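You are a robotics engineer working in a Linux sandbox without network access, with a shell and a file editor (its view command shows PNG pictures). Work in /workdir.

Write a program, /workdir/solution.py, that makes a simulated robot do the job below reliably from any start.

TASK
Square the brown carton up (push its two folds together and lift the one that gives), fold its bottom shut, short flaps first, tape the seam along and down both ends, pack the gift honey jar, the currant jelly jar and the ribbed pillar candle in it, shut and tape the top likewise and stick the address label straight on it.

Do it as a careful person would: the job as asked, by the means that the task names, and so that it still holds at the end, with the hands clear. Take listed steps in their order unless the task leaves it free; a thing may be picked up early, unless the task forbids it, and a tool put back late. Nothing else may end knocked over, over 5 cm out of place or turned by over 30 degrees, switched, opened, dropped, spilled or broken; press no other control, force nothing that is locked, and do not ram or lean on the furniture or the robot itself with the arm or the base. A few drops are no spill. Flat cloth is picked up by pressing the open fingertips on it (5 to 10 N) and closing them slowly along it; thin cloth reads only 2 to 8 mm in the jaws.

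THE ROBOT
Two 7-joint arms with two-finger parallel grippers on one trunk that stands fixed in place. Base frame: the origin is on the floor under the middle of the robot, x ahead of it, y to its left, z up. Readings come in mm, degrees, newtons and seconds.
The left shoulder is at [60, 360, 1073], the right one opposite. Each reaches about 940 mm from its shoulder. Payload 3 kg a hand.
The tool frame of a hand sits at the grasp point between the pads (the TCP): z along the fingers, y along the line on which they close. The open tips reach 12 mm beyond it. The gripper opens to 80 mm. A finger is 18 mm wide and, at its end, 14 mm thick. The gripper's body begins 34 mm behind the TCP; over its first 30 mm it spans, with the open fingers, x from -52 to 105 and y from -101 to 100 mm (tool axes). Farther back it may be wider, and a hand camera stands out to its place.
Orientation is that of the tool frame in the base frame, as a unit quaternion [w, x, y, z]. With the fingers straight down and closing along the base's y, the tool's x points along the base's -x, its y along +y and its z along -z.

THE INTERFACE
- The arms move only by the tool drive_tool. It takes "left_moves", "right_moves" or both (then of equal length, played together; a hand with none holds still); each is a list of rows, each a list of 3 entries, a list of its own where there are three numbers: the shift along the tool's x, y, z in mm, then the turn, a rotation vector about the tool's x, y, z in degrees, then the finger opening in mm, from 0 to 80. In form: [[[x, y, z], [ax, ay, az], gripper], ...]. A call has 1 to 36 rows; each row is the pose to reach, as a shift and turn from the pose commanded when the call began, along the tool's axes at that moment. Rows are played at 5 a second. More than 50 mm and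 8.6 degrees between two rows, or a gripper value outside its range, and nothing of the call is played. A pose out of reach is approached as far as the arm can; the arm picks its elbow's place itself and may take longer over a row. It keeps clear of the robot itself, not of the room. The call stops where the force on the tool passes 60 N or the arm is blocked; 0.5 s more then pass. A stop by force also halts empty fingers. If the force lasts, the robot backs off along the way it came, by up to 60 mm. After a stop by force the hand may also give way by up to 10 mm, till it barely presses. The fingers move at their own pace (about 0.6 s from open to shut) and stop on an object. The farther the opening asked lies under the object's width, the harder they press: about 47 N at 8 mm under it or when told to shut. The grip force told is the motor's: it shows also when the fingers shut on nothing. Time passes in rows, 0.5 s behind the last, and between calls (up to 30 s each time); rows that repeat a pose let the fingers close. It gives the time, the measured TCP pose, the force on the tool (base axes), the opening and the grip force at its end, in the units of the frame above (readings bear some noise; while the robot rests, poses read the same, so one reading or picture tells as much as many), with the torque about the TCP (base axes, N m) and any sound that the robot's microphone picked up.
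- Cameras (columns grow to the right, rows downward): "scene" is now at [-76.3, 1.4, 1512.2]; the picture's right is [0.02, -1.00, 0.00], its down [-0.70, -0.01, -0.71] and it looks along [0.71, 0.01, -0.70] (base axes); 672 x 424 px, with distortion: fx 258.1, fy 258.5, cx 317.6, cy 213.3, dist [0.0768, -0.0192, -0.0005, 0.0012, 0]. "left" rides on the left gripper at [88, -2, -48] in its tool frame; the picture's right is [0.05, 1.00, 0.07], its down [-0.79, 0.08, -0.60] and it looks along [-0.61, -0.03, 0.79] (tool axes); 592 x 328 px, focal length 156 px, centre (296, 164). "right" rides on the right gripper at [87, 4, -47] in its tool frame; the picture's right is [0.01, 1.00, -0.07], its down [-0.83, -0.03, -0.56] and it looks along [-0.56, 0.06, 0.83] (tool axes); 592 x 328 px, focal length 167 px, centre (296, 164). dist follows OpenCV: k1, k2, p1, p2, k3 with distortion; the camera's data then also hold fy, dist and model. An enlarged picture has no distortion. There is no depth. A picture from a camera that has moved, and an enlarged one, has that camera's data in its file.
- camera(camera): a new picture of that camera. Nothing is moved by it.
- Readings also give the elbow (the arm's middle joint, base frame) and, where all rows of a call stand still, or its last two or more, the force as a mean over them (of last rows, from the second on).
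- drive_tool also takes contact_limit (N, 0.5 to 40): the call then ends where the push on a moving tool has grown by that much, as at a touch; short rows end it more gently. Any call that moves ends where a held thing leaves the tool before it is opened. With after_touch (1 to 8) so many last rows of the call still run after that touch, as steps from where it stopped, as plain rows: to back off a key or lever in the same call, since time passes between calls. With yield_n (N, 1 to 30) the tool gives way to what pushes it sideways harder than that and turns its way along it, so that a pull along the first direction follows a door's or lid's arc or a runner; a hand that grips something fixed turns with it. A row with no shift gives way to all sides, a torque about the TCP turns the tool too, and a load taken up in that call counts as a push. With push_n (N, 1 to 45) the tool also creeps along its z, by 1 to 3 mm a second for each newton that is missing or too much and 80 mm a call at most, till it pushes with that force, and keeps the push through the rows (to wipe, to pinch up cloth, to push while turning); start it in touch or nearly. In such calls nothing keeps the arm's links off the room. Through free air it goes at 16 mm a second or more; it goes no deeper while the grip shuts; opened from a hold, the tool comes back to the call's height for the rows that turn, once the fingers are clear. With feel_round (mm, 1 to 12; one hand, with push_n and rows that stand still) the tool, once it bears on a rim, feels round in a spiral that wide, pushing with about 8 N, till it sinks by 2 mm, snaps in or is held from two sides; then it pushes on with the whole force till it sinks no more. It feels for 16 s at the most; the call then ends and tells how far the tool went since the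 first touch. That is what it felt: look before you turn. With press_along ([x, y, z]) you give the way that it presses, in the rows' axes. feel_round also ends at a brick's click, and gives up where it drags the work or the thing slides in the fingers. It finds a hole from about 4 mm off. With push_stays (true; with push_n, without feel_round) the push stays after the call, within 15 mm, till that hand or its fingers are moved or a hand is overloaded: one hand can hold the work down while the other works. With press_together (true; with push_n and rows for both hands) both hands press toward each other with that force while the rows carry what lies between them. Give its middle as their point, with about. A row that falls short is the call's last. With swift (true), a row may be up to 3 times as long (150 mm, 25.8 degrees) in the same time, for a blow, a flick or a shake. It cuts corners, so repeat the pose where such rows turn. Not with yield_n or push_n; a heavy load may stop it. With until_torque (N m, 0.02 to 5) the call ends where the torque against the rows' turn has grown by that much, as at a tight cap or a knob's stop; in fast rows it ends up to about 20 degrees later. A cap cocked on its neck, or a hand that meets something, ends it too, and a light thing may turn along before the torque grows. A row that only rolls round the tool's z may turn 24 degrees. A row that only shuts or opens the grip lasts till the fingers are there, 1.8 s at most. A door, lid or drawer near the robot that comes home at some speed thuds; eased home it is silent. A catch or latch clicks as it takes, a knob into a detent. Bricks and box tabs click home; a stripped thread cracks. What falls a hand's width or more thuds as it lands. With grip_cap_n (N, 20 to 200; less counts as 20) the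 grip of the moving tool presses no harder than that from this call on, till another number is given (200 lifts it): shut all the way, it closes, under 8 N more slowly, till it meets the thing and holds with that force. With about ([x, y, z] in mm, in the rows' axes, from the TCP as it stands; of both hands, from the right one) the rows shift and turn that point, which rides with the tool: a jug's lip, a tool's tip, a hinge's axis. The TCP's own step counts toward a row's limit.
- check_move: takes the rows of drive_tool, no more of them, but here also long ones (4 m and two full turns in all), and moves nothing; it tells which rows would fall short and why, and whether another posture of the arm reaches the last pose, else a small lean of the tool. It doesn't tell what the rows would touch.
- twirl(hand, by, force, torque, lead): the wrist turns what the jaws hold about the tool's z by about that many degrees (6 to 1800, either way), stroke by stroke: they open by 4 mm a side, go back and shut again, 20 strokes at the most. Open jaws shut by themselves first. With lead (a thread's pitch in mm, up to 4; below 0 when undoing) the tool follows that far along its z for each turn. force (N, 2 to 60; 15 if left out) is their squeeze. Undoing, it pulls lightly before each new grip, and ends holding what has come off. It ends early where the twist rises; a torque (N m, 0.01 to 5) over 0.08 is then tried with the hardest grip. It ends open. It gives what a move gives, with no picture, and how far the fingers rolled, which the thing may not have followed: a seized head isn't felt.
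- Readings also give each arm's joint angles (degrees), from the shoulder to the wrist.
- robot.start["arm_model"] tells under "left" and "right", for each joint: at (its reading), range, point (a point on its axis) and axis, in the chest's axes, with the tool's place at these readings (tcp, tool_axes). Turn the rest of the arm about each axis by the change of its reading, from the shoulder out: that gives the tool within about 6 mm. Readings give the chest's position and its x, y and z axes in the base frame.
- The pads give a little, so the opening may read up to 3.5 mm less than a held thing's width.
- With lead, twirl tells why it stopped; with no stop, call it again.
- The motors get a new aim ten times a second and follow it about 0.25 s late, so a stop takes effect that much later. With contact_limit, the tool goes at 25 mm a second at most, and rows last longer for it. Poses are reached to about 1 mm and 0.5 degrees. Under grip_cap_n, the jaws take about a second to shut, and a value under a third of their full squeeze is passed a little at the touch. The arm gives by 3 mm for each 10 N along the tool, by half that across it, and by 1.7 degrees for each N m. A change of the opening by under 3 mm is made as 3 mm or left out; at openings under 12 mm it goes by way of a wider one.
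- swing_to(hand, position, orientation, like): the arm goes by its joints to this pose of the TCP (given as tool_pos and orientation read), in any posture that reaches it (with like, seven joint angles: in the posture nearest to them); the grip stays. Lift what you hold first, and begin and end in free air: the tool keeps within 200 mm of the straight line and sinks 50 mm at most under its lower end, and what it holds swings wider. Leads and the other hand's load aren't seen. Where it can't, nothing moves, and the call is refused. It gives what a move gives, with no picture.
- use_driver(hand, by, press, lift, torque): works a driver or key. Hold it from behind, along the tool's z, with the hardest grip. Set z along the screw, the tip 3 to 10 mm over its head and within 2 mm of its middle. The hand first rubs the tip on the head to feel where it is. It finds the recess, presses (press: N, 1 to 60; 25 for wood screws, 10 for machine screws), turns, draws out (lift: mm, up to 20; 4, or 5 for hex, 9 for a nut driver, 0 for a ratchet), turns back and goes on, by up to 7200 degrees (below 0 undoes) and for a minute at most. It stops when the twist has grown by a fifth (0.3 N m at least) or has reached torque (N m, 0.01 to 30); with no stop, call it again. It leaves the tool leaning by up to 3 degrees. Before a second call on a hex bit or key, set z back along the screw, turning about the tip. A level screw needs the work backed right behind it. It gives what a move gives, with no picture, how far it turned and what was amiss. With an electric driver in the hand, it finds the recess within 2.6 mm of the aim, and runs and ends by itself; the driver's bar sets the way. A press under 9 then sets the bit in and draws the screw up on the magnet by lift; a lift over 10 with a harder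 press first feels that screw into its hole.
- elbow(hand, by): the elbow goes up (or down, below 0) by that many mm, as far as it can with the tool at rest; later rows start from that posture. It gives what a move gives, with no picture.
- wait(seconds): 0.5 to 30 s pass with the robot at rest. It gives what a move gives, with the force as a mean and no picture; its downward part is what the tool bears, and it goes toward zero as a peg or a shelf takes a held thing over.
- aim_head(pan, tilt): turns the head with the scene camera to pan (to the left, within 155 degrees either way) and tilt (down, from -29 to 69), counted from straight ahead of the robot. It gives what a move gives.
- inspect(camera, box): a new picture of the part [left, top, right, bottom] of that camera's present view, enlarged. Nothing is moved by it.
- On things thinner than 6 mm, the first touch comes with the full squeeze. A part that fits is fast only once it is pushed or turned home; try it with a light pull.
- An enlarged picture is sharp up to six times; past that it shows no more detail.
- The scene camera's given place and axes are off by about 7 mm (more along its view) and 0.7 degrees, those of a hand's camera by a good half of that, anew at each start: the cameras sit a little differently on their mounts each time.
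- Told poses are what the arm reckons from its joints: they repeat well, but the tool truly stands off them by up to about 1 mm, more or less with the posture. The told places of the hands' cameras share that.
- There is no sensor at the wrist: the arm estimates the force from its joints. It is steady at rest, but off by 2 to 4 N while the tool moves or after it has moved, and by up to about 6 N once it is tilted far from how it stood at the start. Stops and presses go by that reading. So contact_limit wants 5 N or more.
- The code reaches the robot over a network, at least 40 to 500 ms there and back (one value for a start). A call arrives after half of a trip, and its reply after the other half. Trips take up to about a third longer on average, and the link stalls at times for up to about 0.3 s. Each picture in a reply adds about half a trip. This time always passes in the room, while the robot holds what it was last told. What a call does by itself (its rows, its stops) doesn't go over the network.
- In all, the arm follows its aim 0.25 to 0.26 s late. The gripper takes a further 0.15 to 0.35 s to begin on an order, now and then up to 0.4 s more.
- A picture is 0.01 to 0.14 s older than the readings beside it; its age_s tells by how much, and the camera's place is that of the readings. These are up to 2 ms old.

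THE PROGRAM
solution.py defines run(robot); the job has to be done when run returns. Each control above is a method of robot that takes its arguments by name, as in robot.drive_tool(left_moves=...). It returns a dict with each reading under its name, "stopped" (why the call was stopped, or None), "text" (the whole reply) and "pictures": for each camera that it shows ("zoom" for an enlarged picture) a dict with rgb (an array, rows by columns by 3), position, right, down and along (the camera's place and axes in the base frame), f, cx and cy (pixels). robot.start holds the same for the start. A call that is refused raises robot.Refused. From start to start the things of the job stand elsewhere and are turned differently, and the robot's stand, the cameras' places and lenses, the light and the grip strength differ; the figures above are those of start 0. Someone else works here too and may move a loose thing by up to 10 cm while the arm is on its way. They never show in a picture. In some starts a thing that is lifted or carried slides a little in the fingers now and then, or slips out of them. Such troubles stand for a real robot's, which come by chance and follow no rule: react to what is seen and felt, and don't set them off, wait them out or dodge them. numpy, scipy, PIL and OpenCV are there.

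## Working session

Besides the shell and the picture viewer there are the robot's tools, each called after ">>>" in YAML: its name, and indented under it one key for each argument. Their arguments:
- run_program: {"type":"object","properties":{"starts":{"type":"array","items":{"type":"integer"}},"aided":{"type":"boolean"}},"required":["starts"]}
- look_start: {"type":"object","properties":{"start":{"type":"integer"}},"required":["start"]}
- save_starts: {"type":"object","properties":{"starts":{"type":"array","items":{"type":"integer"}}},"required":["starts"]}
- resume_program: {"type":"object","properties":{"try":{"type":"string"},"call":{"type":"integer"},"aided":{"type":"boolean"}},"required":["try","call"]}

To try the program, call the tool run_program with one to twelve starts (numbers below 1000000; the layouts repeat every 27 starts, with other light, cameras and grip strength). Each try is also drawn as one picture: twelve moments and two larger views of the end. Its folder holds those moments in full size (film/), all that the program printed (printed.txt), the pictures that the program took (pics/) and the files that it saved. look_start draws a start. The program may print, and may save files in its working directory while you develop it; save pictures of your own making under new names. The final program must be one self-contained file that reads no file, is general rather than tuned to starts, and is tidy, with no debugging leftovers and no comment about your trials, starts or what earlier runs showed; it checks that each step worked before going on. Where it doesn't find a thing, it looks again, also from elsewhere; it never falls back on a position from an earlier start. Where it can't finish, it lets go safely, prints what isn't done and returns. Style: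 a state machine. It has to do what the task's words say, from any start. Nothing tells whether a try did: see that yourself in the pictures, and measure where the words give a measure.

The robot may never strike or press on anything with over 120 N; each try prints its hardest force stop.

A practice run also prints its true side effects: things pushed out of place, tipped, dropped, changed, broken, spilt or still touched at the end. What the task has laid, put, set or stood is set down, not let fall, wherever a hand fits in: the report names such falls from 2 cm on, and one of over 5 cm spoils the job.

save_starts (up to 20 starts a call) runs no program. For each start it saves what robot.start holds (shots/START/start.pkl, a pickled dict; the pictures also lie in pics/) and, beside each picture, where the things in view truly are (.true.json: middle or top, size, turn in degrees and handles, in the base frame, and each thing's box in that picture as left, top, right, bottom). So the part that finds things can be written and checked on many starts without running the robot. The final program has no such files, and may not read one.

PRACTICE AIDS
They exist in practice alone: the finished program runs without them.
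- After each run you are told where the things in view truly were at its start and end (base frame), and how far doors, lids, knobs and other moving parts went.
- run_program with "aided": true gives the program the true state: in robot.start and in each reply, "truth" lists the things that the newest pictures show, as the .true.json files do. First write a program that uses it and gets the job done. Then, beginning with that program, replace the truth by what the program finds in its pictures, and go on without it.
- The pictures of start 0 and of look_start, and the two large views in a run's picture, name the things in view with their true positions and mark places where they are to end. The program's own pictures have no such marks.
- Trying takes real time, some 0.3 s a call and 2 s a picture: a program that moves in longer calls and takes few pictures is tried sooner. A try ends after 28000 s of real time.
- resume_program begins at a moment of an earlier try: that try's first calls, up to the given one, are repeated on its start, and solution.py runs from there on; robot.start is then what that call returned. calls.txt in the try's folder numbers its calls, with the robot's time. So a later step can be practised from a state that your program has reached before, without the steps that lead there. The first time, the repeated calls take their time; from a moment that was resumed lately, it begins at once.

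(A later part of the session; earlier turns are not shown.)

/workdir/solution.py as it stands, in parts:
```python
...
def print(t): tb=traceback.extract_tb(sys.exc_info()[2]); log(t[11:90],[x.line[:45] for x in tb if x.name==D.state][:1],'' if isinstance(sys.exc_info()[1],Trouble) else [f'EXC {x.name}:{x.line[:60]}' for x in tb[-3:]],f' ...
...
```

```bash
cd /workdir/dev; sed -n 222,247p src/60_job.py; sed -n 295,350p src/60_job.py; sed -n 399,618p src/60_job.py
```

```text
        return self.carton_balls() + vec(0, 0, -40, 25) if self.bottom_shut else card_balls(lying_slabs(self.flat))

    def free_places(self, good, balls):
        """Places of bare table within easy reach, where a good is clear of these balls."""
        edge = self.layout.edge
        view = self.eyes.look(vec(edge.c[0] + 150, 230, self.eyes.table), (180, 330))
        places = [p for p in self.eyes.bare_places(view, edge, vec(edge.c[0], -80, 0), self.goods.values())
                  if stretch("left", p) < 740 and all(norm(p - other) > 85 for other in self.others(good))]
        places = [p for p, spare in zip(places, room(balls, goods_posts(places))) if spare > 22]
        require(places, f"there is no room for the {good.name}")
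        return places

    def move_aside(self, good):
        start, lift = self.goods[good], 190 if self.bottom_shut else 100
        places = self.free_places(good, self.carton_room() if self.bottom_shut else self.needed)
        goals = sorted((place for place in places if norm(place - start) > 30),
                       key=lambda place: max(740, stretch("right", place)) + 0.05 * norm(place - start))
        for (leans, slack), goal in product(GRIP_LEANS, goals[::1 + len(goals) // 6]):
            scripts = [carry_script("left", good, start, goal, yaw, 0, lift, lean)
                       for lean in leans for yaw in (180, 150, 210, 120, 90, 240, 0, 60, 270)]
            scripts = self.with_room(good, scripts, (*TAKING, "lower"), slack)
            if self.bot.can_follow(scripts):
                return self.carry(good, goal, scripts)
        raise Trouble(f"no hand gets at the {good.name}")

    # ------------------------------------------------------------ states: getting ready
    def find_good(self):
        """Looks whether the good that was last handled still stands."""
        eyes, good, going_on = self.eyes, self.handled, "pack" if self.bottom_shut else "survey"
        if not good:
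            return going_on
        self.goods[good] = last = vec(*self.let_go_at[:2], eyes.table)
        hand = min(HANDS, key=lambda hand: norm(LOOKOUTS[hand][:2] - last[:2]))
        if good not in self.unpacked:
            with suppress(Trouble):
                self.goods[good] = eyes.seek(hand, eyes.good_near, good, last + Z * 2 * CARD, 45, self.others(good))
                self.handled = None
                return going_on
        middle, top = eyes.seek(hand, eyes.dropped_good, good, last, self.others(good))
        self.goods[good], self.fallen = vec(*middle[:2], eyes.table), Box(middle, azimuth(top))
        if good in self.unpacked and not top[2]:
            return "stand_good" if self.bot.can_follow(self.ways_to_stand(good, self.fallen)) else "draw_good"
        self.handled = None
        return going_on

    def ways_to_stand(self, good, fallen, yaws=(0, 60, -60, 120, -120)):
        scripts = [righting_script(hand, good, fallen, lean, yaw) for yaw, lean, hand in product(yaws, (52, 32), HANDS)]
        return [script for script in scripts if self.has_room(good, script)]

    def draw_good(self):
        """Draws a fallen good to where a hand has room to stand it up."""
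        def way_is_clear(place):
            way = np.c_[np.linspace(fallen.c, place, 12), np.full(12, good.top / 2)]
            return (room(way, posts) >= np.minimum(5, room(way[:1], posts))).all()

        bot, good, fallen, posts = self.bot, self.handled, self.fallen, self.neighbours(self.handled)
        places = sorted(self.free_places(good, self.carton_room()) + Z * good.body, key=lambda p: norm(p - fallen.c))
        goals = (Box(place, fallen.yaw + spin) for place in filter(way_is_clear, places[::3])
                 for spin in (0, 50, -50, 100, -100) if norm(place - fallen.c) > 40)
        goal = next((goal for goal in islice(goals, 250) if bot.can_follow(self.ways_to_stand(good, goal, [0]))), None)
        require(goal, f"there is no room to stand the {good.name} up")
        back, end = (replace(box, c=box.at(up=good.body - 3)) for box in (fallen, goal))
        script = bot.begin([draw_script(hand, back, end, spin, 22) for hand in HANDS for spin in (0, 180)])
        bot.both(script["approach"], hold=2)
        self.draw(*lanes(script), script, good.name)
        self.let_go_at = goal.c
        return "find_good"

    def stand_good(self):
        bot, good = self.bot, self.handled
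        script = bot.begin(self.ways_to_stand(good, self.fallen))
        hand, = lanes(script)
        bot.both(script["approach"], step=25)
        bot.reach(script["reach"])
        bot.jaws(hand, 0, grip_cap_n=35)
        require(abs(bot.gap(hand) - 2 * good.body) < 7, f"the {good.name} is not in the jaws")
        self.holding(hand, script["carry"])
        bot.both(script["carry"], step=10, hold=2)
        self.set_down(hand, 30)
        bot.gently(script["leave"], 14)
        bot.park()
        return "find_good"
    def stand_up(self):
        bot = self.bot
        self.box = Box(self.layout.spot + Z * ON_FLAPS, WORK_YAW, self.lying.corner)
        script = bot.begin([stand_script(self.lying, self.box, slant) for slant in (20, 30, 12)])
        bot.both(script["approach"])
        bot.reach(script["reach"])
        bot.jaws("right", 0, grip_cap_n=25)
        require(bot.gap("right") > 2, "the flap is not in the jaws")
        self.holding("right", script["raise"])
        bot.both(script["raise"], hold=2)
        bot.both(script["set down"], step=6, hold=1)
        self.held = None
        bot.jaws("right", 30)
        bot.both(script["leave"])
        bot.park()
        return "find_tube"

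    def find_tube(self):
        """Looks whether the opened carton stands or still lies."""
        eyes = self.eyes
        with suppress(Trouble):
            self.lying = eyes.lying_carton(self.lying, (15, 15, 6, 4))
        lying_fit = eyes.fit
        with suppress(Trouble):
            self.see(UPRIGHT)
        require(max(lying_fit, eyes.fit) > 0.4, "the opened carton is not to be seen")
        if lying_fit > eyes.fit:
            return "stand_up"
        self.done("squaring the carton")
        return self.due()

    def find_carton(self):
        """Looks how far a broken-off step has got with the flaps."""
        self.see(*set(product(*zip(self.flaps, self.aimed_flaps))))
        if self.eyes.is_shut(self.box):
            self.see(SHUT)
            return "hold_shut"
        return self.due()

    def on_spot(self):
        """The carton as it should stand for the work on its flaps."""
        return replace(self.box, c=vec(*self.layout.spot[:2], self.box.c[2]), yaw=WORK_YAW + 90 - self.box.corner)

    def fetch_carton(self):
        bot, steepest = self.bot, np.abs(self.flaps).min()
        flaps = [(wall, angle) for wall, angle in zip(WALLS, self.flaps) if abs(angle) < steepest + 14]
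        script = bot.begin([drag_script(hand, self.box, self.on_spot(), *flap, side)
                            for flap in flaps[::-1] for hand in HANDS[::-1] for side in (1, -1)])
        hand, = lanes(script)
        bot.both(script["approach"])
        bot.reach(script["straddle"])
        bot.jaws(hand, 0, grip_cap_n=25)
        require(bot.gap(hand) > 2, "the flap is not in the jaws")
        self.box = self.on_spot()
        bot.both(script["draw"], step=10, hold=2)
        bot.jaws(hand, 44)
        bot.both(script["leave"], step=20)
        bot.park()
        self.see()
        return self.due()

    def spread(self):
        bot, found, self.box = self.bot, self.box, self.on_spot()
        self.aimed_flaps = FLARED if self.bottom_shut else ONE_OUT
        script = bot.begin([spread_script(found, self.box, self.bottom_shut)])
        bot.both(script["approach"])
        bot.reach(script["straddle"])
        bot.jaws("left", 0, grip_cap_n=25)
        bot.both(script["draw"], step=10, hold=2)
        bot.bear("left", 18)
        bot.both(script["enter"], step=25)
        bot.gently(script["bend right"])
        bot.both(script["off right"], step=20)
        if self.bottom_shut:
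            bot.both(script["anchor"], step=15, hold=2)
            bot.bear("right", 30)
        bot.jaws("left", 44)
        if self.bottom_shut:
            bot.gently(script["bend left"])
            bot.both(script["off left"], step=20)
            bot.gently(script["bend near"])
        bot.both(script["leave"], step=25)
        bot.park()
        self.see(self.aimed_flaps)
        require(self.due() != "spread", "the long flaps have not stayed open")
        return self.due()

    def fold_short(self):
        bot, found = self.bot, self.box
        goals = [Box(vec(*self.layout.spot[:2], found.c[2]), WORK_YAW + more) for more in (0, -4)]
        self.aimed_flaps = *SPRUNG[:2], *self.flaps[2:]
        creased = self.flaps[0] - self.flaps[1]
        first, second = HANDS if (creased > 0 if abs(creased) > 35 else found.corner > 90) else HANDS[::-1]
        furthest = 106 if self.bottom_shut else 112
        scripts = [short_flaps_script(found, goal, first, self.bottom_shut, furthest) for goal in goals]
        script = bot.begin(scripts)
        self.box = goals[scripts.index(script)]
        bot.both(script["approach"])
        bot.reach(script["straddle"])
        bot.jaws(second, 0, grip_cap_n=25)
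        bot.both(script["draw"], step=10, hold=2)
        bot.both(script["behind first"], step=25)
        bot.bear(second, 16)
        bot.gently(script["tip first"])
        bot.both(script["square"], step=5, hold=1)
        self.crease_between_walls(script, first, second)
        bot.both(script["anchor"], step=15, hold=2)
        bot.bear(first, 26)
        bot.jaws(second, 16)
        bot.both(script["behind second"], step=25)
        bot.gently(script["crease second"])
        bot.both(script["leave"], step=20)
        bot.park()
        require(min(self.see(self.aimed_flaps)[:2]) > 40, "the short flaps have not stayed folded")
        return self.due()

    def crease_between_walls(self, script, first, holder):
        """A short flap jams unless the carton is quite square; it is then kept under push while the holder draws on."""
        bot, path, limit = self.bot, script["crease first"], 26
        bot.shift(holder, self.box.v * (0 if self.bottom_shut else 7), step=4)
        for aside in (10, 10, 10, -40, -10, 20):
            bot.bear(holder, 16)
            for _ in range(2):
                if not bot.both(path, step=10, hold=2, contact_limit=limit):
                    return bot.both(script["square"], step=5)
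                path, limit = path[-2:], 14
            with suppress(Trouble):
                bot.bear(first, 15)
            here, there = bot.aim[holder], bot.aim[holder].by(self.box.v * aside)
            bot.go(holder, here.up(3), there.up(3), there, step=4)
        raise Trouble("the short flap jams")

    def fold_long(self):
        bot, self.aimed_flaps = self.bot, SPRUNG
        script = bot.begin([long_flaps_script(self.box, self.flaps, sides, pitch)
                            for pitch in (0, 15) for sides in SIDES])
        bot.both(script["approach"], step=30)
        if self.flaps[WALLS.index(RIGHT)] < 10:
            bot.gently(script["keep"])
            bot.bear("right", 26)
        bot.gently(script["fold left"])
        bot.bear("left", 22)
        bot.both(script["behind right"], step=25)
        bot.gently(script["fold right"])
        bot.bear("right", 18)
        bot.both(script["release"], step=20)
        bot.gently(script["fork"])
        bot.bear("left", 18)
        bot.both(script["leave"], step=30)
        bot.park("right")
        self.see(SHUT)
        require(self.eyes.is_shut(self.box), "the long flaps are not held shut")
        self.holds_flaps = True
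        return "find_gun"

    def hold_shut(self):
        """Takes hold of flaps that a first try at taping keeps nearly shut."""
        bot, fork = self.bot, fork_pose(self.box, 90, 36)
        script = bot.begin([{"approach": lefts([fork.up(60)]), "fork": lefts([fork.up(-4)]),
                             "later": lefts([brace_pose(self.box, 0)])}])
        bot.both(script["approach"])
        bot.gently(script["fork"])
        bot.bear("left", 18)
        self.holds_flaps = True
        return "find_gun"

    def turn_over(self):
        bot, box, spot = self.bot, self.box, self.layout.spot
        goals = [Box(spot + vec(0, aside, ON_BOTTOM), yaw) for aside, yaw in ((-20, -20), (-40, -14))]
        scripts = [flip_script(box, goal, (16, 0), kind) for goal in goals for kind in (0, 1, -1)]
        self.flipping = script = bot.begin(scripts)
        bot.both(script["approach"], step=30)
        bot.both(script["brace"], step=4, hold=2)
        bot.bear("left", 30)
        if bot.both(script["reach"], step=5, hold=2, contact_limit=18):
            return "bend_back"
        bot.jaws("right", 0, grip_cap_n=25)
        require(bot.gap("right") > 2, "the flap is not in the jaws")
        bot.both(script["clear"], step=25, hold=1)
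        self.holding("right", script["roll"])
        bot.both(script["roll"], step=20, hold=1)
        bot.reach(script["set down"], 18, 15)
        self.held = None
        bot.jaws("right", 24)
        bot.both(script["leave"], step=12, hold=1)
        bot.park()
        self.box = goals[scripts.index(script) // 3]
        return "find_side_up"

    def bend_back(self):
        """A long flap that is wedged inward blocks the short one. Swaying the carton on it, either way, frees it."""
        bot, script = self.bot, self.flipping
        require(self.visits["bend_back"] <= 2 * TRIES, "the short flap does not give way to the finger")
        bot.both(script["ease off"], step=8)
        for aside in (-23, 7):
            bot.bear("left", 30)
            bot.shift("left", self.box.v * aside, step=3, hold=6)
            lid = bot.pose("left").jaws(bot.aim["left"].gap)
            bot.go("left", lid.up(9), lid, step=3, hold=2)
        bot.both(script["clear"] + script["approach"][:1], step=25)
        bot.park()
        return "find_side_up"

    def find_side_up(self):
        """Looks whether the taped side is up or down; the outline is the same either way."""
        def standing(height):
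            return replace(self.box, c=vec(*self.box.c[:2], self.eyes.table + height))

        self.aimed_flaps = UPRIGHT
        with suppress(Trouble):
            box, flaps = self.eyes.upright_carton(standing(ON_FLAPS), [SHUT])
            if self.eyes.seam_is_taped(box):
                self.box, self.flaps = box, flaps
                return "turn_over"
        self.box = standing(ON_BOTTOM)
        self.see(UPRIGHT)
        return self.due()

    # ------------------------------------------------------------ states: tape
```

```bash
cd /workdir/dev; sed -n 618,850p src/60_job.py; sed -n 1,30p src/10_base.py
```

```text
    def find_gun(self):
        """Looks for the gun; once taken, it has to lie again as it did."""
        try:
            self.gun = gun = self.eyes.seek("right", self.eyes.gun, self.layout.edge)
        except Trouble:
            if self.gun_home:
                return "tip_gun"
            raise
        home = self.gun_home or gun
        if gun.corner != home.corner or norm(gun.c - home.c) > 22 or abs(wrap(gun.yaw - home.yaw)) > 13:
            far_back = self.layout.inside(gun.at(GUN_BUTT)) > 350
            return "draw_gun" if far_back or self.butt_is_hemmed_in else "return_gun"
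        self.gun_home = None
        return "fetch_gun" if self.holds_flaps else "check_tape"

    def beside_carton(self, scripts):
        """Those scripts in which the right hand keeps off the carton, with the left hand staying where it is."""
        return [{"stay": lefts([self.bot.aim["left"]]), **script} for script in scripts
                if clearance(hand_balls(script), self.carton_balls()) > 5]

    def draw_by_roll(self, strokes, yaw, trail=0):
        scripts = [draw_script("right", Box(start, yaw), Box(end, yaw), spin, 0, lean, trail)
                   for (start, end), lean, spin in product(strokes, (0, 25), (180, 140, 220, 90, 270, 0))]
        script = self.bot.begin(self.beside_carton(scripts), ["left"])
        self.bot.both(script["approach"], hold=2)
        self.draw("right", script, "tape gun")

    def tip_gun(self):
        """Tips over a gun that has fallen on edge; onto its proper side, if there is room for it there."""
        gun = self.eyes.seek("right", self.eyes.gun_on_edge, self.layout.edge)
        strokes = [[gun.at(-8, side * across, EDGEWISE_TOP[2]) for across in (8, 90)] for side in (-1, 1)
                   if self.layout.inside(place := gun.at(0, side * 85)) > 30
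                   and room(self.carton_balls(), goods_posts([place]))[0] > 20]
        self.draw_by_roll(strokes, gun.yaw, trail=20)
        return "find_gun"

    def draw_gun(self):
        """Draws a stray gun, whose butt the hand cannot get at, toward the open table."""
        self.butt_is_hemmed_in = False
        roll = self.gun.at(*GUN_HUB)
        goal = vec(BENCH[0], self.box.c[1] - 430, roll[2])
        goal += self.layout.edge.u * (110 - self.layout.inside(goal))
        self.draw_by_roll([(roll, roll + unit(goal - roll) * min(140, norm(goal - roll)))], self.gun.yaw)
        return "find_gun"

    def return_gun(self):
        bot, toward = self.bot, np.sign((self.gun.c[:2] - SHOULDERS["right"]) @ self.gun.v[:2])
        for lean, roll in product((GOOD_LEAN, 0, -25), (0, 12 * toward, 22 * toward)):
            scripts = self.beside_carton([return_script(self.gun, self.gun_home, lean, roll, side, way)
                                          for side in (0, 1) for way in (0, 1)])
            if bot.can_follow(scripts, ["left"]):
                break
        else:
            return "draw_gun"
        script = bot.begin(scripts, ["left"])
        self.butt_is_hemmed_in = True
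        bot.both(script["approach"])
        bot.reach(script["reach"])
        bot.jaws("right", 0, grip_cap_n=20)
        require(abs(bot.gap("right") - 26) < 9, "the gun's handle is not in the jaws")
        self.butt_is_hemmed_in = False
        self.holding("right", script["lay"][::-1], script["carry"][::-1])
        bot.both(script["lift"], step=15, hold=3)
        bot.both(script["carry"], step=20, angle=5, hold=3)
        bot.reach(script["lay"], 20, 15)
        self.held = None
        bot.jaws("right", 40)
        bot.both(script["leave"], step=20)
        bot.park("right")
        return "find_gun"

    def fetch_gun(self):
        bot, eyes, gun = self.bot, self.eyes, self.gun
        grasp = Pose(gun.at(*GUN_GRASP[:2], 28), turn(Z, gun.yaw) @ GUN_TO_TOOL, 0)
        self.taping = script = bot.begin([tape_script(self.box, grasp, bot.aim["left"], kind) for kind in (0, 1, -1)],
                                         staying=["left"], loads={"right": GUN_BALLS})
        bot.go("right", script["approach"][0][1], hold=1)
        with suppress(Trouble):
            self.gun = eyes.gun_near(gun, "right")
        if self.has_moved(gun.c, self.gun.c, 12):
            bot.park("right")
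            return "find_gun"
        self.gun_home = gun
        bot.both(script["approach"][1:])
        bot.reach(script["reach"])
        bot.jaws("right", 0, grip_cap_n=200)
        require(abs(bot.gap("right") - 21) < 5, "the gun's handle is not in the jaws")
        self.holding("right", script["lay"], script["back"][::-1])
        bot.both(script["lift"], step=20)
        bot.both(script["bring"], step=30, hold=2)
        return "tape"

    def tape(self):
        bot, script, run = self.bot, self.taping, TapeRun(self.bot, self.box)
        self.holds_flaps = False
        bot.bear("left", run.HOLD)
        bot.both(script["true up"], step=10, hold=2)
        bot.both(script["rise"], step=20)
        run.land(50, -60, 70)
        lay = rights([pose.by(pose.R[:, 0] * run.slid) for _, pose in script["lay"]])
        self.holding("right", lay, script["back"][::-1])
        require(run.slid < 38, "the gun has slid far out of the jaws")
        run.climb()
        run.land(96, 0, 40)
        run.roll_to(70)
        bot.both(script["change"][:-1], step=20, hold=1)
        bot.settle("left")
        bot.go("left", script["change"][-1][0].up(-3), step=8, hold=2)
        bot.bear("left", run.HOLD)
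        run.roll_to(-95)
        run.descend()
        run.cut()
        bot.both(script["back"], step=30)
        bot.both(lay, step=20, hold=2)
        self.set_down("right", 30)
        bot.move(left=[bot.aim["left"].up(70)], right=[bot.aim["right"].up(110)], step=20)
        bot.park()
        return "find_gun"

    def check_tape(self):
        bot, eyes = self.bot, self.eyes
        self.see(SHUT)
        require(eyes.is_shut(self.box) and eyes.seam_is_taped(self.box), "the seam is not taped all along")
        require(eyes.end_is_taped(self.box, -1, "scene"), "the near end is not taped")
        bot.both(bot.begin([peek_script(self.box, lean) for lean in (10, 0, -10)])["peek"], hold=2)
        require(eyes.end_is_taped(self.box, 1, "right"), "the far end is not taped")
        bot.park()
        if self.bottom_shut:
            self.done("taping its top")
            return "make_room"
        self.done("taping its bottom")
        return "turn_over"

    # ------------------------------------------------------------ states: goods and label

    def ways_into(self, good, place, camera):
        """The scripts that take a good to a place in the carton, where the hand's camera has to point a given way."""
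        box, start = self.box, self.goods[good]
        spins = (camera - box.yaw) % 360 - vec(0, 360) if box.holds(start) else vec(0, 45, -45, 90, -90, 180, -180)
        hands = sorted(HANDS, key=lambda hand: max(stretch(hand, place), stretch(hand, start)))
        return self.with_room(good, [carry_script(hand, good, start, place, camera - spin, spin, 190)
                                     for hand in hands if stretch(hand, start) < 770 for spin in spins], TAKING)

    def pack(self):
        """Fills the next place in the carton. Where no hand reaches both good and place, it goes by the last place."""
        if not self.unpacked:
            self.done("packing")
            return "fold_short"
        self.find_goods()
        box = self.box
        berths = [(box.at(along, across, 2 * CARD - ON_BOTTOM), box.yaw + camera, goods)
                  for along, across, camera, goods in BERTHS]
        stowed = {i: good for i, (place, _, goods) in enumerate(berths[:-1]) for good in goods
                  if norm(self.goods[good] - place) < 36}
        due = berths[min(set(range(len(berths))) - set(stowed))]
        waiting = sorted((good for good in due[2] if good not in stowed.values()), key=self.unpacked.count)
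        for (place, camera, goods), good in product((due, berths[-1]), waiting):
            scripts = self.ways_into(good, place, camera) if good in goods else []
            if all(norm(place - other) > 45 for other in self.goods.values()) and self.bot.can_follow(scripts):
                self.carry(good, place, scripts)
                self.see()
                return "pack"
        self.move_aside(waiting[-1])
        return "pack"

    def make_room(self):
        """Pushes the parcel aside if it stands where the hand has to go for the label."""
        bot, box = self.bot, self.box
        self.label = self.eyes.seek("left", self.eyes.label)
        script = label_script(self.label, label_place(box))
        hand = hand_balls({part: script[part] for part in ("approach", "reach")})
        travel = next(travel for travel in range(0, 500, 10)
                      if clearance(card_balls(slabs(replace(box, c=box.at(0, -travel)), SHUT, SHUT)), hand) > 12)
        if travel == 0:
            return "take_label"
        script = bot.begin([shove_script(box, travel + 10)])
        bot.both(script["approach"])
        bot.gently(script["push"], 16)
        bot.both(script["leave"], step=20)
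        bot.park()
        self.box = replace(box, c=box.at(0, -travel - 10))
        self.see()
        return "make_room"

    def take_label(self):
        bot = self.bot
        self.labelling = script = bot.begin([label_script(self.label, label_place(self.box))])
        bot.both(script["approach"], step=25)
        bot.reach(script["reach"])
        bot.jaws("left", 0, grip_cap_n=25)
        bot.both(script["peel"], step=6, hold=2)
        require(not self.eyes.label_near(self.label, "left"), "the label has stayed on its feeder")
        bot.both(script["carry"], step=20, hold=2)
        return "stick_label"

    def stick_label(self):
        bot, script, place = self.bot, self.labelling, label_place(self.box)
        bot.both(script["lay"], step=8, hold=2)
        dabbing = bot.begin([dab_script(place, lean, script) for lean in (25, 18, 10)], staying=["left"])
        bot.both(dabbing["approach"], step=25)
        self.dab(dabbing["first dab"])
        bot.jaws("left", 10)
        bot.both(script["let go"], step=6)
        bot.both(script["leave"], step=25)
        bot.park("left")
        self.dab(dabbing["dabs"])
        bot.shift("right", Z * 80, step=20)
        bot.park()
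        return "check_label"

    def dab(self, dabs):
        bot = self.bot
        for _, dab in dabs:
            bot.go("right", bot.aim["right"].up(10), dab.up(10), step=10, hold=1)
            require(bot.touch("right", -Z * 25), "the lid is not felt under the label")
            bot.bear("right", 14)

    def check_label(self):
        self.see(SHUT)
        label = self.eyes.label_near(label_place(self.box))
        require(label, "the label does not lie flat on the lid")
        if abs(wrap(label.yaw - self.box.yaw, 180)) < 6:
            self.done("labelling")
        return "end"


def run(robot):
    Job(robot).run()
"""Sets a flat carton up, tapes its bottom, packs three goods, tapes its top and labels it.

The job is a state machine (class Job). Lengths are in mm, angles in degrees, forces in N,
places in the robot's base frame.
"""
import math
from collections import Counter
from contextlib import suppress
from dataclasses import dataclass, replace
from functools import cached_property, partial
from itertools import islice, product

import cv2
import numpy as np
from scipy import ndimage
from scipy.optimize import least_squares
from scipy.spatial.transform import Rotation

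HANDS = ("left", "right")
X, Y, Z = np.eye(3)


class Trouble(Exception):
    """A step did not go as it should."""


def require(condition, complaint):
    if not condition:
        raise Trouble(complaint)
```

```bash
cd /workdir/dev; cp -r src bak/src_135; cat src/*.py > ../solution.py; python -m py_compile ../solution.py; grep -n "open(\|truth\|pickle\|import os" ../solution.py; md5sum ../solution.py; python - <<'E'
import random
random.seed(135); L=list(range(27)); random.shuffle(L); L+=random.sample(range(27),21)
N=[random.randrange(20,30000)*27+l for l in L]
for i in range(0,48,12): print(N[i:i+12],L[i:i+12])
E
```

```text
72e111c81114f7d19735cb272ddcb172  ../solution.py
[809780, 419008, 569620, 376181, 645982, 703362, 271032, 143234, 30994, 212521, 652195, 268925] [23, 22, 1, 17, 7, 12, 6, 26, 25, 4, 10, 5]
[124850, 213853, 427453, 790425, 465742, 133421, 705945, 292365, 248523, 72638, 161748, 254553] [2, 13, 16, 0, 19, 14, 3, 9, 15, 8, 18, 24]
[747677, 71642, 167124, 651835, 555963, 720963, 155520, 356975, 29608, 436970, 75840, 790447] [20, 11, 21, 1, 6, 9, 0, 8, 16, 2, 24, 22]
[108713, 581914, 162857, 234768, 457338, 206846, 11678, 769110, 395710, 399154, 329558, 608045] [11, 10, 20, 3, 12, 26, 14, 15, 25, 13, 23, 5]
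```

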